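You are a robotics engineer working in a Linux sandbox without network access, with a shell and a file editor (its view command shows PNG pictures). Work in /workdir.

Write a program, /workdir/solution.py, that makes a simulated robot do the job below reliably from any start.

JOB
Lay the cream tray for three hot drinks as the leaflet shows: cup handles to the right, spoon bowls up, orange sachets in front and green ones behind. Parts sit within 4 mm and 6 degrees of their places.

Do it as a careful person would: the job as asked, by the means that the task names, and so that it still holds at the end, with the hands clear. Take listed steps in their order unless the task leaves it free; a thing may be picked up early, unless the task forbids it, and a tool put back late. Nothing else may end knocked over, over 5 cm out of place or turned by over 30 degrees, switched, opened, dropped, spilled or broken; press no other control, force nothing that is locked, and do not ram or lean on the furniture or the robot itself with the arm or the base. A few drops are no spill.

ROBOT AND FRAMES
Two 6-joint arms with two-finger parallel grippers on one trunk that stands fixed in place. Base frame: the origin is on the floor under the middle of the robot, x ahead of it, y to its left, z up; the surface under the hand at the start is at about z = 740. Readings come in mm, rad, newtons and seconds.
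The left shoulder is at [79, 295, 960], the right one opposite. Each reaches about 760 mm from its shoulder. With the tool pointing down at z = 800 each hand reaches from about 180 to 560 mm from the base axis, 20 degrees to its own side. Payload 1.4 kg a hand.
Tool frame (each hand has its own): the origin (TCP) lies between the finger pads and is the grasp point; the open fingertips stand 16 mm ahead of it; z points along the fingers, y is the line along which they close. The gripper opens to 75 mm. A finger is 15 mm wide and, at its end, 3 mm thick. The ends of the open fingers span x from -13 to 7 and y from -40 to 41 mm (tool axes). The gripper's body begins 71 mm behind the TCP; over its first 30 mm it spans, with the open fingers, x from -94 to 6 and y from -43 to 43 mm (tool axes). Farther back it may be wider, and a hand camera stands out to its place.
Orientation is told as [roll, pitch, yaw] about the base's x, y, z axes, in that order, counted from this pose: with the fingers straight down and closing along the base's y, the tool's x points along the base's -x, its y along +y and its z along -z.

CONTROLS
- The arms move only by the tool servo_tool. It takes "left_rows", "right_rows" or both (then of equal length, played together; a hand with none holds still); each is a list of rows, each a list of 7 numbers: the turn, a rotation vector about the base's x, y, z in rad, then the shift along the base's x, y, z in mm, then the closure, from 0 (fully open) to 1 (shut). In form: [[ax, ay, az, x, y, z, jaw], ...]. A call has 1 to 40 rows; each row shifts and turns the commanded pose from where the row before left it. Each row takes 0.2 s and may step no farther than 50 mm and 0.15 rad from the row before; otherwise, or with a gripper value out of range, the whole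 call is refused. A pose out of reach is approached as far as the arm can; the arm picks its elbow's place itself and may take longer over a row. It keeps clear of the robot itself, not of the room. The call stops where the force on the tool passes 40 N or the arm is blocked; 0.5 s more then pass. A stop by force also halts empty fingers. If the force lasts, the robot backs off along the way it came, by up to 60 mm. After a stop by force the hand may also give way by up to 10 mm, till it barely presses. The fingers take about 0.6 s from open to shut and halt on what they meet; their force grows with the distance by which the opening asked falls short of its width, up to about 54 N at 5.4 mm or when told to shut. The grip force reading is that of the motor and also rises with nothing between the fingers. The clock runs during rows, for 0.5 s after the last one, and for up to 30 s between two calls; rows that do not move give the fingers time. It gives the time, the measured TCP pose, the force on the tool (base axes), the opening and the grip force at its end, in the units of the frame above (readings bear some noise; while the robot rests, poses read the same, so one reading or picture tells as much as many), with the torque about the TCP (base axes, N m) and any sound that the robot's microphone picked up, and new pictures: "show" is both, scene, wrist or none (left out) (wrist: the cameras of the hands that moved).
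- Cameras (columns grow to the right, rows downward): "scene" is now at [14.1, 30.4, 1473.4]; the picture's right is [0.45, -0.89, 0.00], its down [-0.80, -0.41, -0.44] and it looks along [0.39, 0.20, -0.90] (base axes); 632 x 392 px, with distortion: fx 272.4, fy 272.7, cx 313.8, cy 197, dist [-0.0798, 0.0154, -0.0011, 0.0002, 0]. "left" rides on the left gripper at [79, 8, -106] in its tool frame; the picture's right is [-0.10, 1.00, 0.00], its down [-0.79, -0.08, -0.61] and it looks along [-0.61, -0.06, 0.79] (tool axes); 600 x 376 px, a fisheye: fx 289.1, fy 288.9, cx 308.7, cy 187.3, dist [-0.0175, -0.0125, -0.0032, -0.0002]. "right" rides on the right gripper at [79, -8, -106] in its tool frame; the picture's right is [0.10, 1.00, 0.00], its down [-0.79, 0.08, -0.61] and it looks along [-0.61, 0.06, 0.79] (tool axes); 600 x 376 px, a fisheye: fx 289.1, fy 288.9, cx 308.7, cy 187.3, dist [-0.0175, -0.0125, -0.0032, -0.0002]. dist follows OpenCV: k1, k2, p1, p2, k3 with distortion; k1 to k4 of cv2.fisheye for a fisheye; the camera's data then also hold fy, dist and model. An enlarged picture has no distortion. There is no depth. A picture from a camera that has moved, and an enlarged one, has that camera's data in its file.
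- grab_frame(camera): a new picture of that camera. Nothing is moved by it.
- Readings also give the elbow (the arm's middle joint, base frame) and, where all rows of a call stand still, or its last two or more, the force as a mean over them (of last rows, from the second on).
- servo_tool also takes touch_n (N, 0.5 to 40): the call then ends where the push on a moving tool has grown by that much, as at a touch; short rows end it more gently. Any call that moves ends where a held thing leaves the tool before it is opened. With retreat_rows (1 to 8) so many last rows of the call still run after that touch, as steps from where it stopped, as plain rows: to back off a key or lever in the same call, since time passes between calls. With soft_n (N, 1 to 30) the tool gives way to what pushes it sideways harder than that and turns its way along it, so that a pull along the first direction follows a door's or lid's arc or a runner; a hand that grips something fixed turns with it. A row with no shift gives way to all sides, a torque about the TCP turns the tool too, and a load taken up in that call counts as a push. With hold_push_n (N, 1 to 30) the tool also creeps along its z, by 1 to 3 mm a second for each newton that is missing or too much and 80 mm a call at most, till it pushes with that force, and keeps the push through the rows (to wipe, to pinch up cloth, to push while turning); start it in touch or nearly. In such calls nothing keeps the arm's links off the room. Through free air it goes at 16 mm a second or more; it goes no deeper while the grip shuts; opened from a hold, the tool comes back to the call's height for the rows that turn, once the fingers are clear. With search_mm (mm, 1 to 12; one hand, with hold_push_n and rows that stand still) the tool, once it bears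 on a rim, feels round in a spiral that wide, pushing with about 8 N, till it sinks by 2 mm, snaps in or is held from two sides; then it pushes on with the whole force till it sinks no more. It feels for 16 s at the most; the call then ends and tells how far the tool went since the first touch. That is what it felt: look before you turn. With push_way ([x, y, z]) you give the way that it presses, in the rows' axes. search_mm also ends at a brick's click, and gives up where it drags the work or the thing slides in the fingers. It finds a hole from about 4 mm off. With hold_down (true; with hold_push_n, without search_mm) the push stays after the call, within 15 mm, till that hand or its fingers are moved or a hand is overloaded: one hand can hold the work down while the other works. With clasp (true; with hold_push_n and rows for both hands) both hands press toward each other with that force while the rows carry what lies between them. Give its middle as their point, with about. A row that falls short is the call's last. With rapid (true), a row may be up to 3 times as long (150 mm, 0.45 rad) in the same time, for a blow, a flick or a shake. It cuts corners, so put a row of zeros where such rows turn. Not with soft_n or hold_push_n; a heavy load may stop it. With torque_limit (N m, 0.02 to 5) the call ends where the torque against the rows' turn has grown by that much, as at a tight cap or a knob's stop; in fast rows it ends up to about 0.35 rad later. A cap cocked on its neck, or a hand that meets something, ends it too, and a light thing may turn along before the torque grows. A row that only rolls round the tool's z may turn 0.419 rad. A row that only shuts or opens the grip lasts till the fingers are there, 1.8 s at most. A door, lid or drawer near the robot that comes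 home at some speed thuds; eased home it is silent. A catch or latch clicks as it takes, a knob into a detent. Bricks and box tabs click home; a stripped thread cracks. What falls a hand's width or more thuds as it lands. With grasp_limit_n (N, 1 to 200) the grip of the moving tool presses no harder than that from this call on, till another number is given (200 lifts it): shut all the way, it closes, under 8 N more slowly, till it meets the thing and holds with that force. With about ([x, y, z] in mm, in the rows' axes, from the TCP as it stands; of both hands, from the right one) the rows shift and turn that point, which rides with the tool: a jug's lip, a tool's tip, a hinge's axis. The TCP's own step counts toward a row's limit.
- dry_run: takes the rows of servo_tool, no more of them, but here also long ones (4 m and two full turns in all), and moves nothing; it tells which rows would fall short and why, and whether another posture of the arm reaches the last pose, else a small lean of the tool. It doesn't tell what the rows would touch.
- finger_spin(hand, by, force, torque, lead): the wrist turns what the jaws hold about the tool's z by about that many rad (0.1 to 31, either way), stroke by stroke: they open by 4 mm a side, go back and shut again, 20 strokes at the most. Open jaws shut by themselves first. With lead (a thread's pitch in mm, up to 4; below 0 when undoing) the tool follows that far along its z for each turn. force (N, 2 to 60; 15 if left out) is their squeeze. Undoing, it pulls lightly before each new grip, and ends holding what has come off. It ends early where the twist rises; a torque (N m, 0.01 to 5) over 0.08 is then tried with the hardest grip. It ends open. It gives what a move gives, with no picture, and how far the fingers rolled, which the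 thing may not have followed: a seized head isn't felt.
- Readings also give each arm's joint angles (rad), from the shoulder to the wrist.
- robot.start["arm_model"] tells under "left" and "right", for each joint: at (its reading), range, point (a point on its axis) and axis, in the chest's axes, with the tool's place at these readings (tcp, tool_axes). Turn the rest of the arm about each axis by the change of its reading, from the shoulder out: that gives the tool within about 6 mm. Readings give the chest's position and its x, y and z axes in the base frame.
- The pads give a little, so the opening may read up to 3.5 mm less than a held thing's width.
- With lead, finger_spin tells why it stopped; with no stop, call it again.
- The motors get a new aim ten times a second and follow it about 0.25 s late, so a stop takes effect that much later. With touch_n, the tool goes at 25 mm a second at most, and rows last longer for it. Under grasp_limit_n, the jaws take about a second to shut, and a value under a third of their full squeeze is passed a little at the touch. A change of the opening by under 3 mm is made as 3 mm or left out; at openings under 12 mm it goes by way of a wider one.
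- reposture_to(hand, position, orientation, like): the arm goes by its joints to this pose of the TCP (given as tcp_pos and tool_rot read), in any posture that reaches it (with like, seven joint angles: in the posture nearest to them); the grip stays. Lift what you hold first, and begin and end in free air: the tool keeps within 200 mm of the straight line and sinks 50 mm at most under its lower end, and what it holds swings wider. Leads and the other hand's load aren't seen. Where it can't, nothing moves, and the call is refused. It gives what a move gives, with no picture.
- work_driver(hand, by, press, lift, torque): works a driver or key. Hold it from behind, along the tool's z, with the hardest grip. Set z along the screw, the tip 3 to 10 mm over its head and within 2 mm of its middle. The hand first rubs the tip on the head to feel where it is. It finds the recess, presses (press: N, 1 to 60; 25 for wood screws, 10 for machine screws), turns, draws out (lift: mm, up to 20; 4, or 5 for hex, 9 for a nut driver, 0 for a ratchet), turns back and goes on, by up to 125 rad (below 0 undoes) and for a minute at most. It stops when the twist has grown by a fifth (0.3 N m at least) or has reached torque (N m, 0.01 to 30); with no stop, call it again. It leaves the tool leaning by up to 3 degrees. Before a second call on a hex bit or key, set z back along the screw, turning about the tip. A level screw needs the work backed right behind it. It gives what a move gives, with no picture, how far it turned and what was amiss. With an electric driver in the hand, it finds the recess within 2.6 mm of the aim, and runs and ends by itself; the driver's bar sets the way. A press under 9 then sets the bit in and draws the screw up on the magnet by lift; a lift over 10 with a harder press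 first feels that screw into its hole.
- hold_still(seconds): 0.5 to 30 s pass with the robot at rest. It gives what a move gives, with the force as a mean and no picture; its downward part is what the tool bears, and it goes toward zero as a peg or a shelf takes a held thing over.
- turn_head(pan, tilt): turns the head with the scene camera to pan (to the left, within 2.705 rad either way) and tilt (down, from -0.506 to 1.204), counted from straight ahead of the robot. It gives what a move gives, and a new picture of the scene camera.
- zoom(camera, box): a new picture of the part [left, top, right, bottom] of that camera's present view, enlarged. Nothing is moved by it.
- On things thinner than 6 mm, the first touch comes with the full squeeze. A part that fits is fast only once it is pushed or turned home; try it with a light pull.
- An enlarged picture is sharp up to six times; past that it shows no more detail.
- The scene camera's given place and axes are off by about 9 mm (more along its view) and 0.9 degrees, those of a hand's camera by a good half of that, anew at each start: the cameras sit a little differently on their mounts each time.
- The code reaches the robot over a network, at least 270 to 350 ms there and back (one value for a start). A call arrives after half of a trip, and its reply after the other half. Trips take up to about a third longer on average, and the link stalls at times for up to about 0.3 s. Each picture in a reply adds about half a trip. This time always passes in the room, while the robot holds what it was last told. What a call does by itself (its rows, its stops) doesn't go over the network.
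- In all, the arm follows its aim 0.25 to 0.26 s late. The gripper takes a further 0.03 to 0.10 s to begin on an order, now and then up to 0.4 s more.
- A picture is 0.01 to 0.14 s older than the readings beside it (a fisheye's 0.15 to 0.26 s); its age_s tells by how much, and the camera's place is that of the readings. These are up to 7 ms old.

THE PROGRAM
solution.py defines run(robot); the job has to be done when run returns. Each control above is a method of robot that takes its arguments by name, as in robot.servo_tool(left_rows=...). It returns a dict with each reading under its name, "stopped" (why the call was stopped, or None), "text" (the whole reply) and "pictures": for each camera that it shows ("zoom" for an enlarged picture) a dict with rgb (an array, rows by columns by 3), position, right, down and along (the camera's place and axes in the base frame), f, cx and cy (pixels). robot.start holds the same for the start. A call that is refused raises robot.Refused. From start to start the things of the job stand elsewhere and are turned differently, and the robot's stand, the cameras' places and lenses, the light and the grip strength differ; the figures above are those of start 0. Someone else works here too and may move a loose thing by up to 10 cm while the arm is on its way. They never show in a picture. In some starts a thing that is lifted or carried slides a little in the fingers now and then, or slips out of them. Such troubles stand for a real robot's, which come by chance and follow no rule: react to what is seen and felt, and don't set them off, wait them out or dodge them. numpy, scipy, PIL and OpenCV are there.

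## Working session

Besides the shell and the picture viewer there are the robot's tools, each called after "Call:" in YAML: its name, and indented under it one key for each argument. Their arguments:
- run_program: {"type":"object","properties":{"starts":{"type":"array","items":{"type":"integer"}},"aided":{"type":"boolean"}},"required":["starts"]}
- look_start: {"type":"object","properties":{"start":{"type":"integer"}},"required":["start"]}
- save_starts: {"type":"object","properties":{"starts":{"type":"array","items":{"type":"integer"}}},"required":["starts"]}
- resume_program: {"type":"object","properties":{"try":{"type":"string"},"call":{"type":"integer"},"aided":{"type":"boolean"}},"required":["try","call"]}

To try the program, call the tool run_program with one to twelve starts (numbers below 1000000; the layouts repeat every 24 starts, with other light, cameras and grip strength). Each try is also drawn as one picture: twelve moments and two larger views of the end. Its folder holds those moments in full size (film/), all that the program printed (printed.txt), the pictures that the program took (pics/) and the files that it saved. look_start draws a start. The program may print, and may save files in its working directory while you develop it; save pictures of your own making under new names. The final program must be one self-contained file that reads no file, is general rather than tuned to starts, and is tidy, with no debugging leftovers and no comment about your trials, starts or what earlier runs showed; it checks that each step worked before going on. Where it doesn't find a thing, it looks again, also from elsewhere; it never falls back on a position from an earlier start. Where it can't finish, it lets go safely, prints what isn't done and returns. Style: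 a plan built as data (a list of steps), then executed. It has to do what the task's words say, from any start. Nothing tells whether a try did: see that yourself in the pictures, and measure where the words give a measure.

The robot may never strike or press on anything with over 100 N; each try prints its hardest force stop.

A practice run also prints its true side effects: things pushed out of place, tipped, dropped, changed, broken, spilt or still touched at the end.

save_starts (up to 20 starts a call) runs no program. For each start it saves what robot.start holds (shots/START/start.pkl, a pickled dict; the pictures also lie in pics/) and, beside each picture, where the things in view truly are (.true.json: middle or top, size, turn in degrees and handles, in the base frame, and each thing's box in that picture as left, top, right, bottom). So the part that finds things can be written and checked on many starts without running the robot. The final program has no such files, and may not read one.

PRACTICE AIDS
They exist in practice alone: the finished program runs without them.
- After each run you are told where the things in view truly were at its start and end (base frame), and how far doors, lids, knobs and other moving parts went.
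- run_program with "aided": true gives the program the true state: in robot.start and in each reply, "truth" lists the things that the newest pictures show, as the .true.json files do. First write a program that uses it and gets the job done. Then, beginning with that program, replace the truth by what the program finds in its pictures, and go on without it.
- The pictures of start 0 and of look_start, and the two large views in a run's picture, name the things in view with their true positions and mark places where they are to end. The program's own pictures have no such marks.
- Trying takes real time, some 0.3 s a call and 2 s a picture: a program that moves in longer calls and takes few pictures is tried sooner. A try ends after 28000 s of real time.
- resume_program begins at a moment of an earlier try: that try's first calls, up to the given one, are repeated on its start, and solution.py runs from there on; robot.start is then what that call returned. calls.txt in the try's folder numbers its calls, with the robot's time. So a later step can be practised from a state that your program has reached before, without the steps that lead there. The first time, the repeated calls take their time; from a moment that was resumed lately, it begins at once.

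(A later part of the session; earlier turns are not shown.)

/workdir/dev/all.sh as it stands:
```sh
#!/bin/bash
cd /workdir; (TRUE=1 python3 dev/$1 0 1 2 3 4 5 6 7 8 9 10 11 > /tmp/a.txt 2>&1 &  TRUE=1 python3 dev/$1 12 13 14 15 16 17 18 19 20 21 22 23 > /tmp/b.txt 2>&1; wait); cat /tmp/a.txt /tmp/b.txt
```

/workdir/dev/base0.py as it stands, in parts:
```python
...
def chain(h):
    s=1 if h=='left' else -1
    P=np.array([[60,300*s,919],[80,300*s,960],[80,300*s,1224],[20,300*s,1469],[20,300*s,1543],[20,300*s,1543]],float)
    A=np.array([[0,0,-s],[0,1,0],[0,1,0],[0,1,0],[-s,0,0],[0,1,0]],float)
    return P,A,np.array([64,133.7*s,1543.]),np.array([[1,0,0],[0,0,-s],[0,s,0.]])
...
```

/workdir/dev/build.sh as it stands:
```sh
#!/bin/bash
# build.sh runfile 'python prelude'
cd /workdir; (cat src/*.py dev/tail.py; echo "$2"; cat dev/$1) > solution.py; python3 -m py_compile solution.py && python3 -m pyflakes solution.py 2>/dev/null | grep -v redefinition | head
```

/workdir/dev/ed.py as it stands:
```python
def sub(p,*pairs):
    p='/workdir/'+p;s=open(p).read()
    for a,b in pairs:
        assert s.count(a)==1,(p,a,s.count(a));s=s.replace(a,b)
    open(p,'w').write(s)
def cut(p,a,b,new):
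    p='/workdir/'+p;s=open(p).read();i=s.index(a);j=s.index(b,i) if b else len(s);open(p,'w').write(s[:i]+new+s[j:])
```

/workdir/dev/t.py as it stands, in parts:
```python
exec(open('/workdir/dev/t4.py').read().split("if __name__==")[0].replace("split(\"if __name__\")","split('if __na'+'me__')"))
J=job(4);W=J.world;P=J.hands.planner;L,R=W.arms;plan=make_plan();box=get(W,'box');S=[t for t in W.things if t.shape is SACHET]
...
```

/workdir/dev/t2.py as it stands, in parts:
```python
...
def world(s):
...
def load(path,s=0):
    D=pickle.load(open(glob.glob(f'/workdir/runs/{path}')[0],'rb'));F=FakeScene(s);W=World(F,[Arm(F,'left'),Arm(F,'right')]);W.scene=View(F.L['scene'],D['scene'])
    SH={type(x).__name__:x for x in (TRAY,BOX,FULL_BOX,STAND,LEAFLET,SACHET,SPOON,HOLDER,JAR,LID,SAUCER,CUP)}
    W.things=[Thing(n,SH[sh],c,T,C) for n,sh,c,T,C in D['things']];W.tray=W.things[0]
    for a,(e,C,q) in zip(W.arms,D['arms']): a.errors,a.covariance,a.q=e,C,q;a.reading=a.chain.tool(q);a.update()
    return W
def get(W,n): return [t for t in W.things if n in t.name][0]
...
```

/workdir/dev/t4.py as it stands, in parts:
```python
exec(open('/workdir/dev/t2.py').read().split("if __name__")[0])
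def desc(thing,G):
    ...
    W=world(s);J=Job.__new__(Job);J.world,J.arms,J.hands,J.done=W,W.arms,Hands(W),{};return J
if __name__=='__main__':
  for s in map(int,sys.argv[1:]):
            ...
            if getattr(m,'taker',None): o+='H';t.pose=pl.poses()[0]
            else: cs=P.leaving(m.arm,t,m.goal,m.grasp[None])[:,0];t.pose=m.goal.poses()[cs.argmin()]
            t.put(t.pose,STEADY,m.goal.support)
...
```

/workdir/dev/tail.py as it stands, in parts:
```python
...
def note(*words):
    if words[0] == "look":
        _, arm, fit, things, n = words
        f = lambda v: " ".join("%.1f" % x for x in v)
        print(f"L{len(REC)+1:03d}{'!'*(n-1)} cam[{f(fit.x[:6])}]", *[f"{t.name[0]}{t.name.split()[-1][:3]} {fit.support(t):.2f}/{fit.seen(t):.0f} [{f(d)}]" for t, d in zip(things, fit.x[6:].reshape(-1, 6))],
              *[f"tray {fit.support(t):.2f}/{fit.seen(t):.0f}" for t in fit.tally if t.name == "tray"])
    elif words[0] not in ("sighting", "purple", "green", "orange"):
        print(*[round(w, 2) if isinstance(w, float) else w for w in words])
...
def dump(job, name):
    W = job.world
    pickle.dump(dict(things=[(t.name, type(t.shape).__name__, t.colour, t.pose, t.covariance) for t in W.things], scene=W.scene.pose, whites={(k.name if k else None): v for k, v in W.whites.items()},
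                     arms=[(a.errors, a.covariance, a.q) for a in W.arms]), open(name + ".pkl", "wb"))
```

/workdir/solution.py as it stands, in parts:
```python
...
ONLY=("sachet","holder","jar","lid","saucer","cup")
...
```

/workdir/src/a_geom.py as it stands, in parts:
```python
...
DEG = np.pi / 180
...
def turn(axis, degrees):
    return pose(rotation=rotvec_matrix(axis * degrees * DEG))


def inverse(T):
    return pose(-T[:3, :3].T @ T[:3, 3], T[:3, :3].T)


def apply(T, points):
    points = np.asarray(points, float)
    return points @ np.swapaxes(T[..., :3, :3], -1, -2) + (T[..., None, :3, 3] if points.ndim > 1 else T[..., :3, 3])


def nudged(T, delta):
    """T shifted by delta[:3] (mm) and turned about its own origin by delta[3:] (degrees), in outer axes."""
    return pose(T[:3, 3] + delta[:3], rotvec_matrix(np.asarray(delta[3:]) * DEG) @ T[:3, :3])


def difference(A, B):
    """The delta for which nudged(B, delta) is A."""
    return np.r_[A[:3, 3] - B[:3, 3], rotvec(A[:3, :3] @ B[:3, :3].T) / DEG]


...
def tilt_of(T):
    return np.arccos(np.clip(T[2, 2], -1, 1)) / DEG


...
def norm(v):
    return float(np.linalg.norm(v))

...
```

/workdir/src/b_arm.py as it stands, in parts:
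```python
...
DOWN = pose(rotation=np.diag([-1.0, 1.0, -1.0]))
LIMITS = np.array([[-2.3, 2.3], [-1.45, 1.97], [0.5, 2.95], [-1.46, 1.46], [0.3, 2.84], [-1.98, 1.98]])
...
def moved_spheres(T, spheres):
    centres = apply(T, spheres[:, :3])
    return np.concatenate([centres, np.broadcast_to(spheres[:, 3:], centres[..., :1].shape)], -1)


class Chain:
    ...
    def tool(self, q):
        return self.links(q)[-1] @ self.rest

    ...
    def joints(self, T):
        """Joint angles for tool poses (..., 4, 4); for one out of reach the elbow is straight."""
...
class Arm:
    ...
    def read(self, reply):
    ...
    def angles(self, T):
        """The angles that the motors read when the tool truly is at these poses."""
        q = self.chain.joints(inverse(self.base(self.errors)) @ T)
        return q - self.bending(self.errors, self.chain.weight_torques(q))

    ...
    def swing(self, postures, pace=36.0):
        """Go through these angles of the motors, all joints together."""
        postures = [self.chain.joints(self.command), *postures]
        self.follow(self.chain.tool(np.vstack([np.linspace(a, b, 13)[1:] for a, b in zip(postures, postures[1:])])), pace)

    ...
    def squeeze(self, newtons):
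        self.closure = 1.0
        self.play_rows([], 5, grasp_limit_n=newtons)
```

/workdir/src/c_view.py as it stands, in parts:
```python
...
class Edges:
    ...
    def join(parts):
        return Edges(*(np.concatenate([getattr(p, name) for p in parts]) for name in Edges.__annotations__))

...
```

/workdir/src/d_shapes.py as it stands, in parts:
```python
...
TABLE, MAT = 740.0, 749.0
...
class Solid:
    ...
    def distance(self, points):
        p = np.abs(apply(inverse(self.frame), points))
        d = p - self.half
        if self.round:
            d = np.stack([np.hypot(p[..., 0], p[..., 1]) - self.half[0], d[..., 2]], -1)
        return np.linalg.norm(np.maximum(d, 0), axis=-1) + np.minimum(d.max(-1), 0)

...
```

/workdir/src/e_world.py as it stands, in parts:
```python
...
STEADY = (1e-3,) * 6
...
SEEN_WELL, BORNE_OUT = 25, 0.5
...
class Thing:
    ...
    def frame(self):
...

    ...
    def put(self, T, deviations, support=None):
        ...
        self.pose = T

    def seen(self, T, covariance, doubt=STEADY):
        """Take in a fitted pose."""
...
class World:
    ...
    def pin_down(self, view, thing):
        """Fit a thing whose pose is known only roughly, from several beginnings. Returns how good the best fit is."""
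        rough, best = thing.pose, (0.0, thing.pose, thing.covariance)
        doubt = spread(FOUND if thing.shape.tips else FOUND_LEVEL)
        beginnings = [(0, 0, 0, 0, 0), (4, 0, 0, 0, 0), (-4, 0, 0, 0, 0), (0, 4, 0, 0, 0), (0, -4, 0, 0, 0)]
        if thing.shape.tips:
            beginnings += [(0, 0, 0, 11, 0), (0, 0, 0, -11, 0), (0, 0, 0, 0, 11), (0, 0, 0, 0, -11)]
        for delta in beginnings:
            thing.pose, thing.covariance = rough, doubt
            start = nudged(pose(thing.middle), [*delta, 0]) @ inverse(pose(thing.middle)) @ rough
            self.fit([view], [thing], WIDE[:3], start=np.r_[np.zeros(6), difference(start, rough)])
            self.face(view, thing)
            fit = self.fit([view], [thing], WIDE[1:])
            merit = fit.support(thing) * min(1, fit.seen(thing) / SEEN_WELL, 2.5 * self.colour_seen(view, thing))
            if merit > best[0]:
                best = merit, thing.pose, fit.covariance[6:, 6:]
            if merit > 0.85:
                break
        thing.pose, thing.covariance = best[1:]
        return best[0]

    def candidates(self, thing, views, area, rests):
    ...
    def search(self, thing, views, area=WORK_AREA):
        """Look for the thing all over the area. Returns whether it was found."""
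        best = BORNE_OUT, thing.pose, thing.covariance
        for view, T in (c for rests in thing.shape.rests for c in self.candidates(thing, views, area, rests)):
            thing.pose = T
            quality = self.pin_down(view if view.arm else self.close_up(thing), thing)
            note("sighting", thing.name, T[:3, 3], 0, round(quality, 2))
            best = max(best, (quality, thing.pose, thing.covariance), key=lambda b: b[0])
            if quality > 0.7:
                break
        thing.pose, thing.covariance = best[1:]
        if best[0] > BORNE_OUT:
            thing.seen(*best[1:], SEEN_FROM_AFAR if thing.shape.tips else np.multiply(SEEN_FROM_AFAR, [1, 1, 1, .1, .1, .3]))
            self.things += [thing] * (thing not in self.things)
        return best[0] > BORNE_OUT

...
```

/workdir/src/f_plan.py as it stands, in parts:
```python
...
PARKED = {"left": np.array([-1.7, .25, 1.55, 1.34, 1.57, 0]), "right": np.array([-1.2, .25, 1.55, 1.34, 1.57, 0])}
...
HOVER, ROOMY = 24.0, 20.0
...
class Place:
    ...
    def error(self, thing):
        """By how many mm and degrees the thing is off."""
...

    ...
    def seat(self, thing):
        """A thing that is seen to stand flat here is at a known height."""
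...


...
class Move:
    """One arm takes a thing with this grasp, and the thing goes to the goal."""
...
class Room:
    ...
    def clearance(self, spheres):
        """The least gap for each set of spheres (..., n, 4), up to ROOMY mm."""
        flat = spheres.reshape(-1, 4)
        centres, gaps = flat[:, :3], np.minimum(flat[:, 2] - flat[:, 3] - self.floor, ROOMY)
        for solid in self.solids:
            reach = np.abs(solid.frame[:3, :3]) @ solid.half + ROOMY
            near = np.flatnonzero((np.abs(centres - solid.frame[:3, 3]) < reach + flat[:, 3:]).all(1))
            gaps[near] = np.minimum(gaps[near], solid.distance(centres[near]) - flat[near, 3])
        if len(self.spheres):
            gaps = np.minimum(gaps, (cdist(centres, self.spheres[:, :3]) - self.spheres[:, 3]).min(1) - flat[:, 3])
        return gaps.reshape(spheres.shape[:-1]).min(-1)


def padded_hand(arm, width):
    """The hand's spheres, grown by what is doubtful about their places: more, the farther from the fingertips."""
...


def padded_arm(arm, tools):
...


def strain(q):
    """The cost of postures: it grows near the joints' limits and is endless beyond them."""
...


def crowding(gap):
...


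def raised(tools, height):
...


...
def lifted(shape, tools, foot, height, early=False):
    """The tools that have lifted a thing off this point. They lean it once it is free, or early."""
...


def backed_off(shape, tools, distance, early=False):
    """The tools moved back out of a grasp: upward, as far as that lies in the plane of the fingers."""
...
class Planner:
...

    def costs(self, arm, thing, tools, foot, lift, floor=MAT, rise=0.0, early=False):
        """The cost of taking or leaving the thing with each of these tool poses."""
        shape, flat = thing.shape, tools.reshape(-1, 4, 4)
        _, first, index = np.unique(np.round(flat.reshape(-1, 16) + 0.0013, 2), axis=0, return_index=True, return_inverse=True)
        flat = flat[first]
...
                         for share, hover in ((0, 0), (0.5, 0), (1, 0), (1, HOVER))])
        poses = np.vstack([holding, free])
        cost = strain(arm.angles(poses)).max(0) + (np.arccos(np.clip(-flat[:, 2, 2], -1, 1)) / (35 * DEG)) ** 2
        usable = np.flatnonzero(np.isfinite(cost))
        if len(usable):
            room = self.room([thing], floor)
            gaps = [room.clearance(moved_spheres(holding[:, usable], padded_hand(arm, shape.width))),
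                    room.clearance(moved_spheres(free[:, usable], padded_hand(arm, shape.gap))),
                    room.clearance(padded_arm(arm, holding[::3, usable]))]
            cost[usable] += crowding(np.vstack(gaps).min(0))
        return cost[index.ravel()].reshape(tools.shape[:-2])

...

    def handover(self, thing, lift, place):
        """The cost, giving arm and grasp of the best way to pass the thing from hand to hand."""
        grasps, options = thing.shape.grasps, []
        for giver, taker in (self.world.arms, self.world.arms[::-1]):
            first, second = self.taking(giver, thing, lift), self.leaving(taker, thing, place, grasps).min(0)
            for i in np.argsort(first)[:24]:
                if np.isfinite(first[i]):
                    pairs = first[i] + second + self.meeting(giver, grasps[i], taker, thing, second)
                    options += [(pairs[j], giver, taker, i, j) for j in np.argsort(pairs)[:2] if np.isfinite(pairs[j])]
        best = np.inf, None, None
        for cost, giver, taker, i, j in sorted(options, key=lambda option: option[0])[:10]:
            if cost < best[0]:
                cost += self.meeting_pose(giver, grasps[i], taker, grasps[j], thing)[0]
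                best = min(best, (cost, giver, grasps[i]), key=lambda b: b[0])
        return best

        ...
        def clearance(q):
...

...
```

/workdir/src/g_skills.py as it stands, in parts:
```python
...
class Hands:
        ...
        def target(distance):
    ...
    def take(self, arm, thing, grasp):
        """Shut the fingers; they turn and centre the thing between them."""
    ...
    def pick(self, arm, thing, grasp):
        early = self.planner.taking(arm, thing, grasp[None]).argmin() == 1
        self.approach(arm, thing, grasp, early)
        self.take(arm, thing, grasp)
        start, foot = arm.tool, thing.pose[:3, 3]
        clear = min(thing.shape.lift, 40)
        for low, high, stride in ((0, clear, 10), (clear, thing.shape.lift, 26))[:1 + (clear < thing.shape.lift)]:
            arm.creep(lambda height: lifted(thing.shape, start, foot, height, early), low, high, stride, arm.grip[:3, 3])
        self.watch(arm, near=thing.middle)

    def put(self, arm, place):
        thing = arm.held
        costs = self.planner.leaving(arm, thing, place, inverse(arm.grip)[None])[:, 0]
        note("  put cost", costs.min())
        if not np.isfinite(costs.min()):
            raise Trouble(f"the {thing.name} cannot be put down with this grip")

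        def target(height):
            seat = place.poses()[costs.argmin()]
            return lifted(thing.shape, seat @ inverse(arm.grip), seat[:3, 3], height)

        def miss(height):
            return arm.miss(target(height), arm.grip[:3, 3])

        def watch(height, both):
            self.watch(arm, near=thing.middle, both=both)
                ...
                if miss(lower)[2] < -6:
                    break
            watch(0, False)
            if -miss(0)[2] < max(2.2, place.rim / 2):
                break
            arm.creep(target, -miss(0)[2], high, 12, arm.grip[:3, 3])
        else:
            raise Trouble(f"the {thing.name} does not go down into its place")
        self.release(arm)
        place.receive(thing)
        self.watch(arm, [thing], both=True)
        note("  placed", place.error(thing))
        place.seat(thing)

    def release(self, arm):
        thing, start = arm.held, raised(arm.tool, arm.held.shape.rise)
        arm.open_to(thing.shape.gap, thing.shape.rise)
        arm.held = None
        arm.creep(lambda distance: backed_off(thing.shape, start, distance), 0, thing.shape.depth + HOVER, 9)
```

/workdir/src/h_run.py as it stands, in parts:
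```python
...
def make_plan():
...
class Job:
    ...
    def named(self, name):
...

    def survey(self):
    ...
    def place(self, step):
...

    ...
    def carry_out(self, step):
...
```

```bash
cd /workdir; cat > dev/e.py <<'E'
exec(open('/workdir/dev/ed.py').read())
cut('src/f_plan.py',"    def costs(","    def handover(",'''    def costs(self, arm, thing, tools, foot, lift, floor, rise):
        """The cost of taking or leaving the thing with these tool poses: for a straight lift, and one that leans early."""
        shape, flat, room = thing.shape, tools.reshape(-1, 4, 4), self.room([thing], floor)
        _, first, index = np.unique(np.round(flat.reshape(-1, 16) + 0.0013, 2), axis=0, return_index=True, return_inverse=True)
        flat = flat[first]
        costs = np.full((2, len(flat)), np.inf)
        for early in range(1 + bool(shape.lean)):
            holding = np.array([lifted(shape, flat, foot, share * lift, early) for share in (0, 0.3, 0.6, 1)])
            free = np.array([backed_off(shape, raised(flat, rise), shape.depth * share + hover, early)
                             for share, hover in ((0, 0), (0.5, 0), (1, 0), (1, HOVER))])
            cost = strain(arm.angles(np.vstack([holding, free]))).max(0) + 2 * early
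            cost += (np.arccos(np.clip(-flat[:, 2, 2], -1, 1)) / (35 * DEG)) ** 2
            usable = np.flatnonzero(cost < costs[0])
            if len(usable):
                gaps = [room.clearance(moved_spheres(holding[:, usable], padded_hand(arm, shape.width))),
                        room.clearance(moved_spheres(free[:, usable], padded_hand(arm, shape.gap))),
                        room.clearance(padded_arm(arm, holding[::3, usable]))]
                costs[early, usable] = cost[usable] + crowding(np.vstack(gaps).min(0))
        return costs[:, index.ravel()].reshape(2, *tools.shape[:-2])

    def taking(self, arm, thing, grasps):
        """Costs by the kind of lift and the grasp."""
        shape, T = thing.shape, thing.pose
        floor = min(MAT, apply(T, shape.skin)[:, 2].min() + 18 * np.sin(tilt_of(T) * DEG))
        return self.costs(arm, thing, T @ grasps, T[:3, 3], shape.lift, floor, 0.0)

    def leaving(self, arm, thing, place, grasps):
        """Costs by the kind of lift, the place's turn and the grasp."""
        poses = place.poses()
        return self.costs(arm, thing, poses[:, None] @ grasps, poses[0, :3, 3], place.lift, MAT, thing.shape.rise)

    def route(self, thing, place, stations):
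        """The next move: straight to the place if that goes well, else to a station."""
        arms, grasps, awkwardness = self.world.arms, thing.shape.grasps, thing.shape.awkwardness
        first = np.array([self.taking(arm, thing, grasps).min(0) + awkwardness for arm in arms])
        last = np.array([self.leaving(arm, thing, place, grasps).min((0, 1)) for arm in arms])

        def move(costs, goal, onward=0.0):
            arm, grasp = np.unravel_index(costs.argmin(), costs.shape)
            return Move(costs.min() + onward, thing, arms[arm], grasps[grasp], goal)
        moves = [move(first + last, place)]
        for station in stations if moves[0].cost > 9 else ():
            there = np.full((len(station.poses()), *first.shape), np.inf)
            for i, usable in enumerate(np.isfinite(np.minimum(first, last))):
                if usable.any():
                    there[:, i, usable] = self.leaving(arms[i], thing, station, grasps[usable]).min(0)
            for k, costs in enumerate(there):
                goal = replace(station, pose=station.pose @ turn(Z, k * station.period), period=360) if station.period else station
                moves.append(move(first + costs, goal, 4 + (costs + last + awkwardness).min()))
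        return min(moves)

''')
sub('src/f_plan.py',("        for solid in self.solids:\n            reach = np.abs(solid.frame[:3, :3]) @ solid.half + ROOMY\n            near = np.flatnonzero((np.abs(centres - solid.frame[:3, 3]) < reach + flat[:, 3:]).all(1))\n            gaps[near] = np.minimum(gaps[near], solid.distance(centres[near]) - flat[near, 3])",
 """        lows, highs = (centres - flat[:, 3:]).T.copy(), (centres + flat[:, 3:]).T.copy()
        for solid in self.solids:
            reach, near = np.abs(solid.frame[:3, :3]) @ solid.half + ROOMY, slice(None)
            for axis, middle in enumerate(solid.frame[:3, 3]):
                within = (lows[axis, near] < middle + reach[axis]) & (highs[axis, near] > middle - reach[axis])
                near = near[within] if axis else np.flatnonzero(within)
            gaps[near] = np.minimum(gaps[near], solid.distance(centres[near]) - flat[near, 3])"""))
sub('src/g_skills.py',("inverse(arm.grip)[None])[:, 0]\n","inverse(arm.grip)[None])[..., 0]\n"),
 ("        def target(height):\n            seat = place.poses()[costs.argmin()]\n            return lifted(thing.shape, seat @ inverse(arm.grip), seat[:3, 3], height)",
  "        early, chosen = np.unravel_index(costs.argmin(), costs.shape)\n\n        def target(height):\n            seat = place.poses()[chosen]\n            return lifted(thing.shape, seat @ inverse(arm.grip), seat[:3, 3], height, early)"),
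 ("with this grip\")\n\n","with this grip\")\n"),
 ("self.release(arm)\n        place","self.release(arm, early)\n        place"),("def release(self, arm):","def release(self, arm, early=False):"),("start, distance), 0,","start, distance, early), 0,"),
 ("grasp[None]).argmin() == 1","grasp[None]).argmin()"),('note("  put cost", costs.min())','note("  put cost", costs.min(), costs.min(1))'))
sub('dev/t4.py',("m.grasp[None])[:,0];","m.grasp[None]);o+='e'*int(cs.min((1,2)).argmin());cs=cs.min(0)[:,0];"))
E
python3 dev/e.py; W=sachet dev/all.sh t4.py
```

```text
0 3 gsac:ll20/2 psac:ll30/5 osac:ll25/4 gsac:ll30/8 psac:ll35/6 osac:rl20/8>ll20/2
1 5 gsac:ll50/9 psac:ll55/14 osac:ll55/11 gsac:rl20/14>ll50/8e psac:rl15/22>ll45/8 osac:rl20/17>ll45/8
2 3 gsac:ll30/4 psac:ll40/7 osac:ll35/6 gsac:rl10/7>ll30/2 psac:ll45/7 osac:rl20/8>ll30/4
3 3 gsac:ll30/4 psac:ll40/7 osac:ll35/6 gsac:rl10/7>ll30/2 psac:ll45/7 osac:rl20/8>ll30/4
4 6 gsac:ll50/9 psac:rl15/16>ll50/9 osac:ll55/13 gsac:rl20/16>ll50/9e psac:rl20/22>ll50/9 osac:rl20/19>ll50/8
5 2 gsac:ll25/3 psac:ll35/6 osac:ll30/5 gsac:ll40/8 psac:ll40/7 osac:rl15/7>ll25/3
6 4 gsac:ll35/6 psac:ll50/10 osac:ll45/8 gsac:rl0/8>ll40/3 psac:ll50/9 osac:rl10/10>ll35/5
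7 2 gsac:ll15/1 psac:ll25/4 osac:ll20/3 gsac:ll25/6 psac:ll15/5 osac:rl20/8>ll10/1
8 4 gsac:ll40/6 psac:ll50/10 osac:rl35/7 gsac:rl5/10>ll40/5 psac:ll55/10 osac:ll45/7
9 3 gsac:ll30/4 psac:ll40/7 osac:ll35/6 gsac:rl10/7>ll30/2 psac:ll45/7 osac:rl20/8>ll30/4
10 5 gsac:ll50/9 psac:rl15/16>ll50/9 osac:ll55/13 gsac:rl20/16>ll50/9e psac:rl20/22>ll50/9 osac:rl20/19>ll50/8
11 4 gsac:ll40/6 psac:ll50/10 osac:ll45/8 gsac:rl0/8>ll40/3 psac:ll50/9 osac:rl10/10>ll35/5
12 6 gsac:ll50/9 psac:rl15/16>ll50/9 osac:ll55/13 gsac:rl20/16>ll50/9e psac:rl20/22>ll50/9 osac:rl20/19>ll50/8
13 8 gsac:ll60/11 psac:rl5/16>ll60/11 osac:rl20/18>ll55/11 gsac:rl15/16>ll60/10e psac:rl10/20>ll55/11 osac:rl20/19>ll55/11
14 7 gsac:ll55/10 psac:rl10/16>ll55/10 osac:ll65/17 gsac:rl20/16>ll55/9 psac:rl10/19>ll55/9 osac:rl20/18>ll55/9
15 2 gsac:ll20/2 psac:ll30/5 osac:ll25/4 gsac:ll30/8 psac:ll35/6 osac:rl20/8>ll20/2
16 3 gsac:ll30/4 psac:ll40/8 osac:ll35/6 gsac:rl5/7>ll35/2 psac:ll45/8 osac:rl15/8>ll30/4
17 2 gsac:ll20/2 psac:ll30/5 osac:ll25/4 gsac:ll35/8 psac:ll35/6 osac:rl20/8>ll20/2
18 4 gsac:ll45/7 psac:rl35/9e osac:rl35/6 gsac:rl5/11>ll45/7 psac:ll55/13 osac:ll55/9
19 4 gsac:ll40/9e psac:ll50/10 osac:ll50/10 gsac:rl20/21e>ll35/8e psac:ll60/20>ll35/8 osac:rl40/26>ll45/11
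20 4 gsac:ll35/5 psac:ll50/10 osac:ll45/8 gsac:rl0/8>ll40/3 psac:ll50/9 osac:rl10/10>ll35/5
21 2 gsac:ll20/2 psac:ll30/5 osac:ll25/4 gsac:ll35/8 psac:ll35/6 osac:rl20/8>ll20/2
22 6 gsac:ll55/10 psac:rl10/16>ll55/10 osac:ll65/17 gsac:rl15/16>ll60/10e psac:rl10/19>ll55/10 osac:rl20/18>ll55/10
23 4 gsac:ll45/9e psac:ll50/12 osac:ll55/11 gsac:rl20/19>ll40/9e psac:ll60/22>ll40/9 osac:rl35/23>ll50/13
```

```bash
cd /workdir; cat > dev/r_a.py <<'E'

def run(robot):
    import io, contextlib, sys
    log = open("log.txt", "w", buffering=1); out = []
    with contextlib.redirect_stdout(log):
        job = Job(robot); job.survey(); dump(job, "survey")
        for step in make_plan():
            if not any(w in step.name for w in ONLY): continue
            print("=====", step.name, round(time.process_time()))
            try:
                job.carry_out(step)
                out.append("%s %.1f/%.1f" % (step.name[0] + step.name.split()[-1][:3], *job.place(step).error(job.done[step])))
            except Exception as e:
                traceback.print_exc(file=sys.stdout); out.append(f"{step.name}: {e!r}"); break
        dump(job, "end")
    print("; ".join(out))
E
dev/build.sh r_a.py 'ONLY=("sachet","holder","jar","lid","saucer","cup")'
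```

```text
(no output)
```

Call:
run_program:
  starts: [0,13,6]

```text
start 0: the program crashed; ended at 15 s after 8 calls; force stops 0; side effects: none; picture: runs/018_start0/film.png
truly, at the start (base frame, mm): cream guest tray middle [420.0, 270.0, 768.0], turned -90.0 degrees; red saucer middle [387.0, 739.0, 757.0], turned -95.0 degrees; red cup middle [366.0, 5.0, 775.0], turned 60.0 degrees; green saucer middle [498.0, 553.0, 759.0], turned 105.0 degrees; green cup middle [266.0, -118.0, 775.0], turned -15.0 degrees; blue saucer middle [265.0, 555.0, 759.0], turned -90.0 degrees; blue cup middle [267.0, 0.0, 775.0], turned 10.0 degrees; small mesh holder middle [594.0, 785.0, 776.0], turned 174.0 degrees; little spoon middle [443.0, -162.0, 814.0], turned -90.0 degrees; little spoon middle [485.0, -162.0, 814.0], turned -90.0 degrees; little spoon middle [527.0, -162.0, 814.0], turned -90.0 degrees; green sachet middle [498.0, -77.0, 794.0], turned -90.0 degrees; green sachet middle [471.0, -7.0, 794.0], turned -90.0 degrees; purple sachet middle [525.0, -7.0, 794.0], turned -90.0 degrees; purple sachet middle [471.0, -77.0, 794.0], turned -90.0 degrees; orange sachet middle [525.0, -77.0, 794.0], turned -90.0 degrees
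truly, at the end (base frame, mm): cream guest tray middle [420.0, 270.0, 768.0], turned -90.0 degrees; red saucer middle [387.0, 739.0, 757.0], turned -95.0 degrees; red cup middle [366.0, 5.0, 775.0], turned 60.0 degrees; green saucer middle [498.0, 553.0, 759.0], turned 105.0 degrees; green cup middle [266.0, -118.0, 775.0], turned -15.0 degrees; blue saucer middle [265.0, 555.0, 759.0], turned -90.0 degrees; blue cup middle [267.0, 0.0, 775.0], turned 10.0 degrees; small mesh holder middle [594.0, 785.0, 776.0], turned 174.0 degrees; little spoon middle [443.0, -162.0, 814.0], turned -90.0 degrees; little spoon middle [485.0, -162.0, 814.0], turned -90.0 degrees; little spoon middle [527.0, -162.0, 814.0], turned -90.0 degrees; green sachet middle [498.0, -77.0, 794.0], turned -90.0 degrees; green sachet middle [471.0, -7.0, 794.0], turned -90.0 degrees; purple sachet middle [525.0, -7.0, 794.0], turned -90.0 degrees; purple sachet middle [471.0, -77.0, 794.0], turned -90.0 degrees; orange sachet middle [525.0, -77.0, 794.0], turned -90.0 degrees
Traceback (most recent call last):
  File "solution.py", line 2019, in run
    job = Job(robot); job.survey(); dump(job, "survey")
                      ~~~~~~~~~~^^
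  File "solution.py", line 1932, in survey
    if not world.search(thing, views):
           ~~~~~~~~~~~~^^^^^^^^^^^^^^
  File "solution.py", line 1308, in search
    best = BORNE_OUT, thing.pose, thing.covariance
                      ^^^^^^^^^^
  File "solution.py", line 1092, in pose
    return self.frame @ self.local
           ~~~~~~~~~~~^~~~~~~~~~~~
ValueError: matmul: Input operand 1 does not have enough dimensions (has 0, gufunc core with signature (n?,k),(k,m?)->(n?,m?) requires 1)

start 13: the program crashed; ended at 17 s after 8 calls; force stops 0; side effects: none; picture: runs/018_start13/film.png
truly, at the start (base frame, mm): cream guest tray middle [470.0, 120.0, 768.0], turned -90.0 degrees; red saucer middle [410.0, 515.0, 759.0], turned -90.0 degrees; red cup middle [416.0, -145.0, 775.0], turned 60.0 degrees; green saucer middle [715.0, 419.0, 750.0], turned 171.0 degrees; green cup middle [317.0, -268.0, 775.0], turned -15.0 degrees; blue saucer middle [315.0, 405.0, 759.0], turned -90.0 degrees; blue cup middle [317.0, -150.0, 775.0], turned 10.0 degrees; small mesh holder middle [533.0, 592.0, 783.0], turned 5.0 degrees; little spoon middle [494.0, -312.0, 814.0], turned -90.0 degrees; little spoon middle [536.0, -312.0, 814.0], turned -90.0 degrees; little spoon middle [578.0, -312.0, 814.0], turned -90.0 degrees; green sachet middle [548.0, -227.0, 794.0], turned -90.0 degrees; green sachet middle [521.0, -157.0, 794.0], turned -90.0 degrees; purple sachet middle [575.0, -157.0, 794.0], turned -90.0 degrees; purple sachet middle [521.0, -227.0, 794.0], turned -90.0 degrees; orange sachet middle [575.0, -227.0, 794.0], turned -90.0 degrees
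truly, at the end (base frame, mm): cream guest tray middle [470.0, 120.0, 768.0], turned -90.0 degrees; red saucer middle [410.0, 515.0, 759.0], turned -90.0 degrees; red cup middle [416.0, -145.0, 775.0], turned 60.0 degrees; green saucer middle [715.0, 419.0, 750.0], turned 171.0 degrees; green cup middle [317.0, -268.0, 775.0], turned -15.0 degrees; blue saucer middle [315.0, 405.0, 759.0], turned -90.0 degrees; blue cup middle [317.0, -150.0, 775.0], turned 10.0 degrees; small mesh holder middle [533.0, 592.0, 783.0], turned 5.0 degrees; little spoon middle [494.0, -312.0, 814.0], turned -90.0 degrees; little spoon middle [536.0, -312.0, 814.0], turned -90.0 degrees; little spoon middle [578.0, -312.0, 814.0], turned -90.0 degrees; green sachet middle [548.0, -227.0, 794.0], turned -90.0 degrees; green sachet middle [521.0, -157.0, 794.0], turned -90.0 degrees; purple sachet middle [575.0, -157.0, 794.0], turned -90.0 degrees; purple sachet middle [521.0, -227.0, 794.0], turned -90.0 degrees; orange sachet middle [575.0, -227.0, 794.0], turned -90.0 degrees
Traceback (most recent call last):
  File "solution.py", line 2019, in run
    job = Job(robot); job.survey(); dump(job, "survey")
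                      ~~~~~~~~~~^^
  File "solution.py", line 1932, in survey
    if not world.search(thing, views):
           ~~~~~~~~~~~~^^^^^^^^^^^^^^
  File "solution.py", line 1308, in search
    best = BORNE_OUT, thing.pose, thing.covariance
                      ^^^^^^^^^^
  File "solution.py", line 1092, in pose
    return self.frame @ self.local
           ~~~~~~~~~~~^~~~~~~~~~~~
ValueError: matmul: Input operand 1 does not have enough dimensions (has 0, gufunc core with signature (n?,k),(k,m?)->(n?,m?) requires 1)

start 6: the program crashed; ended at 17 s after 8 calls; force stops 0; side effects: none; picture: runs/018_start6/film.png
truly, at the start (base frame, mm): cream guest tray middle [420.0, 170.0, 768.0], turned -90.0 degrees; red saucer middle [245.0, 668.0, 752.0], turned 2.0 degrees; red cup middle [366.0, -95.0, 775.0], turned 60.0 degrees; green saucer middle [485.0, 460.0, 759.0], turned -90.0 degrees; green cup middle [267.0, -218.0, 775.0], turned -15.0 degrees; blue saucer middle [265.0, 455.0, 759.0], turned -90.0 degrees; blue cup middle [267.0, -100.0, 775.0], turned 10.0 degrees; small mesh holder middle [654.0, 546.0, 776.0], turned -131.0 degrees; little spoon middle [444.0, -262.0, 814.0], turned -90.0 degrees; little spoon middle [486.0, -262.0, 814.0], turned -90.0 degrees; little spoon middle [528.0, -262.0, 814.0], turned -90.0 degrees; green sachet middle [498.0, -177.0, 794.0], turned -90.0 degrees; green sachet middle [471.0, -107.0, 794.0], turned -90.0 degrees; purple sachet middle [525.0, -107.0, 794.0], turned -90.0 degrees; purple sachet middle [471.0, -177.0, 794.0], turned -90.0 degrees; orange sachet middle [525.0, -177.0, 794.0], turned -90.0 degrees
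truly, at the end (base frame, mm): cream guest tray middle [420.0, 170.0, 768.0], turned -90.0 degrees; red saucer middle [245.0, 668.0, 752.0], turned 2.0 degrees; red cup middle [366.0, -95.0, 775.0], turned 60.0 degrees; green saucer middle [485.0, 460.0, 759.0], turned -90.0 degrees; green cup middle [267.0, -218.0, 775.0], turned -15.0 degrees; blue saucer middle [265.0, 455.0, 759.0], turned -90.0 degrees; blue cup middle [267.0, -100.0, 775.0], turned 10.0 degrees; small mesh holder middle [654.0, 546.0, 776.0], turned -131.0 degrees; little spoon middle [444.0, -262.0, 814.0], turned -90.0 degrees; little spoon middle [486.0, -262.0, 814.0], turned -90.0 degrees; little spoon middle [528.0, -262.0, 814.0], turned -90.0 degrees; green sachet middle [498.0, -177.0, 794.0], turned -90.0 degrees; green sachet middle [471.0, -107.0, 794.0], turned -90.0 degrees; purple sachet middle [525.0, -107.0, 794.0], turned -90.0 degrees; purple sachet middle [471.0, -177.0, 794.0], turned -90.0 degrees; orange sachet middle [525.0, -177.0, 794.0], turned -90.0 degrees
Traceback (most recent call last):
  File "solution.py", line 2019, in run
    job = Job(robot); job.survey(); dump(job, "survey")
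                      ~~~~~~~~~~^^
  File "solution.py", line 1932, in survey
    if not world.search(thing, views):
           ~~~~~~~~~~~~^^^^^^^^^^^^^^
  File "solution.py", line 1308, in search
    best = BORNE_OUT, thing.pose, thing.covariance
                      ^^^^^^^^^^
  File "solution.py", line 1092, in pose
    return self.frame @ self.local
           ~~~~~~~~~~~^~~~~~~~~~~~
ValueError: matmul: Input operand 1 does not have enough dimensions (has 0, gufunc core with signature (n?,k),(k,m?)->(n?,m?) requires 1)
```

```bash
cd /workdir; cat dev/fake.py dev/t1.py; cat > dev/e.py <<'E'
exec(open('/workdir/dev/ed.py').read())
sub('src/e_world.py',("        best = BORNE_OUT, thing.pose, thing.covariance\n","        best = BORNE_OUT, thing.local, thing.covariance\n"),
("(quality, thing.pose, thing.covariance), key","(quality, thing.local, thing.covariance), key"),
("        thing.pose, thing.covariance = best[1:]\n        if best[0] > BORNE_OUT:\n            thing.seen(*best[1:], ","        thing.local, thing.covariance = best[1:]\n        if best[0] > BORNE_OUT:\n            thing.put(thing.pose, STEADY)\n            thing.seen(thing.pose, best[2], "))
E
python3 dev/e.py; python3 - <<'E'
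import pickle
d=pickle.load(open('/workdir/shots/0/start.pkl','rb'));print({k:(v if k not in('pictures','arm_model','text') else '...') for k,v in d.items()});print([ (j['range']) for j in d['arm_model']['left']['joints']] if 'joints' in d['arm_model']['left'] else d['arm_model']['left'])
E
```

```text
# offline stand-in for the scene camera: zooms are resampled from survey tiles
def survey_path(s):
    for d in sorted(glob.glob(f'/workdir/runs/*_start{s}/log.pkl'),reverse=True):
        if os.path.basename(os.path.dirname(d))[:3] in SURVEY_RUNS: return d
SURVEY_RUNS=('010','011','012')
class FakeScene:
    def __init__(self,s):
        self.L=pickle.load(open(survey_path(s),'rb'));self.scene=View(self.L['scene']);self.tiles=[View(t) for t in self.L['tiles']]
        self.start=dict(self.L['reply'],pictures={'scene':self.L['scene']});self.truth=self.L['truth'];self.n=0
    def render(self,f,cx,cy,w,h):
        v,u=np.mgrid[:h,:w];P=np.stack([(u+.5-cx)/f,(v+.5-cy)/f,np.ones((h,w))],-1)*100
        out=self.scene.sample(self.scene.project(P))
        for t in self.tiles:
            uv=t.project(P);ok=t.shows(uv,1)
            if ok.any():
                im=t.rgb if f>.7*t.focal[0] else cv2.GaussianBlur(t.rgb,(0,0),.4*t.focal[0]/f)
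                out[ok]=t.sample(uv[ok],im)
        return dict(self.L['tiles'][0],rgb=out.astype(np.uint8),f=f,cx=cx,cy=cy)
    def zoom(self,camera,box):
        self.n+=1
        d=self.scene.rays(np.array([[box[0],box[1]],[box[2],box[3]],[box[0],box[3]],[box[2],box[1]]])-.5);p=d[:,:2]/d[:,2:]
        lo,hi=p.min(0),p.max(0);f=632/(hi-lo).max();w,h=np.round((hi-lo)*f).astype(int)
        return dict(self.start,pictures={'zoom':self.render(f,-lo[0]*f,-lo[1]*f,w,h)})
    def grab_frame(self,camera): return self.start
    def turn_head(self,pan,tilt): return self.start
exec(open('/workdir/dev/lib.py').read())
N=[]
def note(*a):N.append(a)
for s in map(int,sys.argv[1:]):
    F=FakeScene(s);W=World(F,[Arm(F,'left'),Arm(F,'right')]);t0=time.time()
    W.find_tray();tr=F.truth[0];TT=upright(*tr['centre'][:2],749,tr['yaw']+90)@inverse(W.tray.pose)
    views=W.overview();out=[]
    L=[('box',FULL_BOX,WHITE),('stand',STAND,ANY)]+[(c+' cup',CUP,COLOURS[c]) for c in('red','green','blue')]+[(c+' saucer',SAUCER,COLOURS[c]) for c in('red','green','blue')]+[('holder',HOLDER,BLACK)]+[(c+' '+n,sh,COLOURS[c]) for n,sh in(('jar',JAR),('lid',LID)) for c in('yellow','white')]+[('leaflet',LEAFLET,ANY)]
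    for n,sh,c in L:
        t=Thing(n,sh,c);N.clear();ok=W.search(t,views) if sh is not LEAFLET else W.search(t,[W.zoom(apply(W.tray.pose,[250,0,110]),400)],W.tray.pose[:2,3]+[[120,-100],[300,100]])
        if not ok or len(N)>1 or N[0][-1]<.7: out.append(n+' '+' '.join(f'{x[4]}' for x in N))
        if ok and sh is LEAFLET and 0: out.append('leaf %s %d'%(np.round(t.pose[:2,3]-W.tray.pose[:2,3]),yaw_of(t.pose)))
        if not ok: out.append(n.upper()+' NOT FOUND');continue
        if sh is FULL_BOX: out.append('%.1f'%min(W.find_sachets(t))+''.join(x.name[0] for x in W.things[-6:])+'%.1f'%min(x[1] for x in N[-6:]))
        if sh is STAND: out.append('%.1f'%min(W.find_spoons(t)))
        tt=[x for x in F.truth if n in x['name']];P=TT@t.pose
        if tt:
            e=apply(P,sh.middle+(12*X if sh is CUP else 0))-tt[0]['centre'];dy=wrap(yaw_of(P)-tt[0]['yaw']-(90 if sh is HOLDER else 0),sh.period) if sh.period else 0;dt=tilt_of(P)-tt[0]['tilt']
            if norm(e)>8 or abs(dy)>4 or abs(dt)>3: out.append(f'{n} {np.round(e)} dyaw {dy:.0f} tilt {tilt_of(P):.0f}/{tt[0]["tilt"]}')
    print(s,round(time.time()-t0),'; '.join(out),flush=True)
    pickle.dump(([(t.name,type(t.shape).__name__,t.colour,t.pose) for t in W.things],W.scene.pose),open(f'/workdir/dev/cache/w{s}.pkl','wb'))
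    cv2.imwrite(f'/workdir/dev/cache/w{s}.png',np.hstack([draw(W,v,W.things) for v in views]))
{'stopped': None, 'text': '...', 'clock': 0.0, 'left_tcp_pos': [324.7, 227.7, 969.4], 'left_tool_rot': [0.005, -0.009, -0.009], 'left_wrist_force': [-0.6, -0.5, 0.2], 'left_torque': [0.01, 0.01, 0.0], 'left_grip_width': 75.0, 'left_finger_force': 0.0, 'left_joint angles': [0.234, 0.166, 0.0, 1.686, 1.283, 1.578, 0.225], 'left_elbow': [122.0, 285.1, 1220.1], 'right_tcp_pos': [279.0, -436.2, 969.6], 'right_tool_rot': [-0.002, 0.01, -0.01], 'right_wrist_force': [0.6, 0.1, 0.1], 'right_torque': [0.03, 0.02, 0.0], 'right_grip_width': 75.0, 'right_finger_force': 0.0, 'right_joint angles': [-0.475, 0.101, 0.0, 1.763, 1.286, 1.578, -0.464], 'right_elbow': [101.0, -321.2, 1222.9], 'chest position': [-0.0, -0.1, 959.9], 'chest axes': [[1.0, 0.0, 0.0], [0.0, 1.0, 0.0], [0.0, 0.0, 1.0]], 'head pan, tilt': [0.468, 1.119], 'pictures': '...', 'arm_model': '...'}
{'at': [0.23387, 0.16563, 0.0, 1.68599, 1.28317, 1.57725, 0.22497], 'range': [[-2.58309, 3.01942], [-1.53589, 2.05949], [0.0, 0.0], [0.03491, 3.05433], [-1.53589, 1.53589], [0.03491, 3.10669], [-2.05949, 2.05949]], 'point': [[60.0, 300.0, -40.9], [79.4, 295.3, 0.0], [79.4, 295.3, 0.0], [121.8, 285.3, 260.4], [367.0, 226.9, 250.1], [405.9, 217.6, 176.4], [367.7, 226.9, 140.8]], 'axis': [[0.0, 0.0, -1.0], [0.2317, 0.9728, 0.0], [0.0, 0.0, 0.0], [0.2317, 0.9728, 0.0], [0.2317, 0.9728, 0.0], [0.9728, -0.2317, 0.0068], [-0.0082, -0.0047, 1.0]], 'slides': [False, False, False, False, False, False, False], 'tcp': [324.8, 227.9, 9.5], 'tool_axes': [[-0.9999, 0.0089, -0.0081], [0.0089, 1.0, 0.0048], [0.0082, 0.0047, -1.0]]}
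```

```bash
cd /workdir; cat > dev/smoke.py <<'E'
exec(open('/workdir/dev/t4.py').read().split("if __name__==")[0].replace("split(\"if __name__\")","split('if __na'+'me__')"))
import traceback
class Refused(Exception): pass
def kin(J):
    F=J.world.robot;F.Refused=Refused;F.cmd={a.name:a.reading.copy() for a in J.arms};F.state=dict(F.start);F.hold=5;F.calls=0;F.rows=0;F.worst=[]
    def servo_tool(left_rows=None,right_rows=None,**k):
        F.calls+=1
        for a,rows in zip(J.arms,(left_rows,right_rows)):
            if not rows: continue
            assert len(rows)<=40;F.rows+=len(rows)
            for r in rows:
                assert norm(r[3:6])<=50 and norm(r[:3])<=.15 and 0<=r[6]<=1,r
                F.cmd[a.name]=nudged(F.cmd[a.name],[*r[3:6],*np.array(r[:3])/DEG])
                q=a.chain.joints(F.cmd[a.name])
                if norm(difference(a.chain.tool(q),F.cmd[a.name]))>.5 or (q<LIMITS[:,0]-.07).any() or (q>LIMITS[:,1]+.07).any(): print('OUT OF REACH',a.name,q)
            T=F.cmd[a.name];n=a.name;F.state[n+'_tcp_pos']=T[:3,3];F.state[n+'_tool_rot']=Rotation.from_matrix((T@DOWN)[:3,:3]).as_euler('xyz')
            F.state[n+'_joint angles']=np.insert(q,2,0);F.state[n+'_grip_width']=(F.hold if 'grasp_limit_n' in k else F.state[n+'_grip_width']) if r[6]==1 else 75*(1-r[6])
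        return dict(F.state,stopped=None)
    F.servo_tool=servo_tool;J.world.look=lambda *a,**k:[];J.world.zoom=lambda *a:None;take=J.hands.take
    def take2(arm,thing,*a): F.hold=thing.shape.width;return take(arm,thing,*a)
    J.hands.take=take2;J.review=lambda *a,**k:None
    for a in J.arms: a.swing([PARKED[a.name]])
if __name__=='__main__':
  for s in map(int,sys.argv[1:]):
    J=job(s);kin(J);t0=time.time();out=[]
    if os.environ.get('V'): note=lambda *a:print(*a)
    for step in make_plan():
        try:
            if any(w in step.name for w in os.environ.get('W','').split(',')): J.carry_out(step);continue
        except Trouble as e: out.append(f'{step.name}: {e} @{traceback.extract_tb(e.__traceback__)[-3].lineno}')
        for a in J.arms: a.held=None;a.swing([PARKED[a.name]])
        t=[t for t in J.named(step.name) if t not in J.done.values()][0];pl=J.place(step);t.put(pl.poses()[0],STEADY,pl.support);J.done[step]=t
    print(s,round(time.time()-t0),'s',J.world.robot.calls,'calls',J.world.robot.rows,'rows',*out,flush=True)
E
python3 dev/t1.py 3; W=sachet,holder,jar,lid,saucer,cup dev/all.sh smoke.py; ls runs/016_start2/pics | head -60 | tr '\n' ' '
```

```text
3 25 0.9gpogpo0.8; 0.8; white lid 0.12 1.0
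0 11 s 601 calls 3519 rows
1 15 s 679 calls 4069 rows
2 13 s 641 calls 3770 rows
3 12 s 641 calls 3793 rows
4 14 s 717 calls 4339 rows
5 11 s 603 calls 3556 rows
6 14 s 642 calls 3810 rows
7 10 s 599 calls 3497 rows
8 14 s 606 calls 3611 rows
9 13 s 642 calls 3796 rows
10 17 s 717 calls 4322 rows
11 15 s 642 calls 3802 rows
12 16 s 716 calls 4292 rows
13 18 s 756 calls 4495 rows
14 16 s 717 calls 4255 rows
15 10 s 602 calls 3554 rows
16 11 s 640 calls 3786 rows
17 11 s 601 calls 3545 rows
18 14 s 604 calls 3567 rows
19 13 s 679 calls 4183 rows
20 14 s 641 calls 3797 rows
21 12 s 601 calls 3539 rows
22 16 s 716 calls 4237 rows
23 14 s 677 calls 4052 rows
000_left.json 000_left.png 000_right.json 000_right.png 000_scene.json 000_scene.png 004_scene.json 004_scene.png 005_zoom.json 005_zoom.png 006_zoom.json 006_zoom.png 007_zoom.json 007_zoom.png 008_zoom.json 008_zoom.png 009_zoom.json 009_zoom.png 010_zoom.json 010_zoom.png 012_zoom.json 012_zoom.png 013_zoom.json 013_zoom.png 014_zoom.json 014_zoom.png 015_zoom.json 015_zoom.png 016_zoom.json 016_zoom.png 018_zoom.json 018_zoom.png 019_zoom.json 019_zoom.png 020_zoom.json 020_zoom.png 021_zoom.json 021_zoom.png 022_zoom.json 022_zoom.png 024_zoom.json 024_zoom.png 025_zoom.json 025_zoom.png 026_zoom.json 026_zoom.png 027_zoom.json 027_zoom.png 028_zoom.json 028_zoom.png 029_zoom.json 029_zoom.png 031_zoom.json 031_zoom.png 032_zoom.json 032_zoom.png 033_zoom.json 033_zoom.png 034_zoom.json 034_zoom.png 
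```

```bash
cd /workdir; dev/build.sh r_a.py 'ONLY=("sachet","holder","jar","lid","saucer","cup")'
```

```text
(no output)
```

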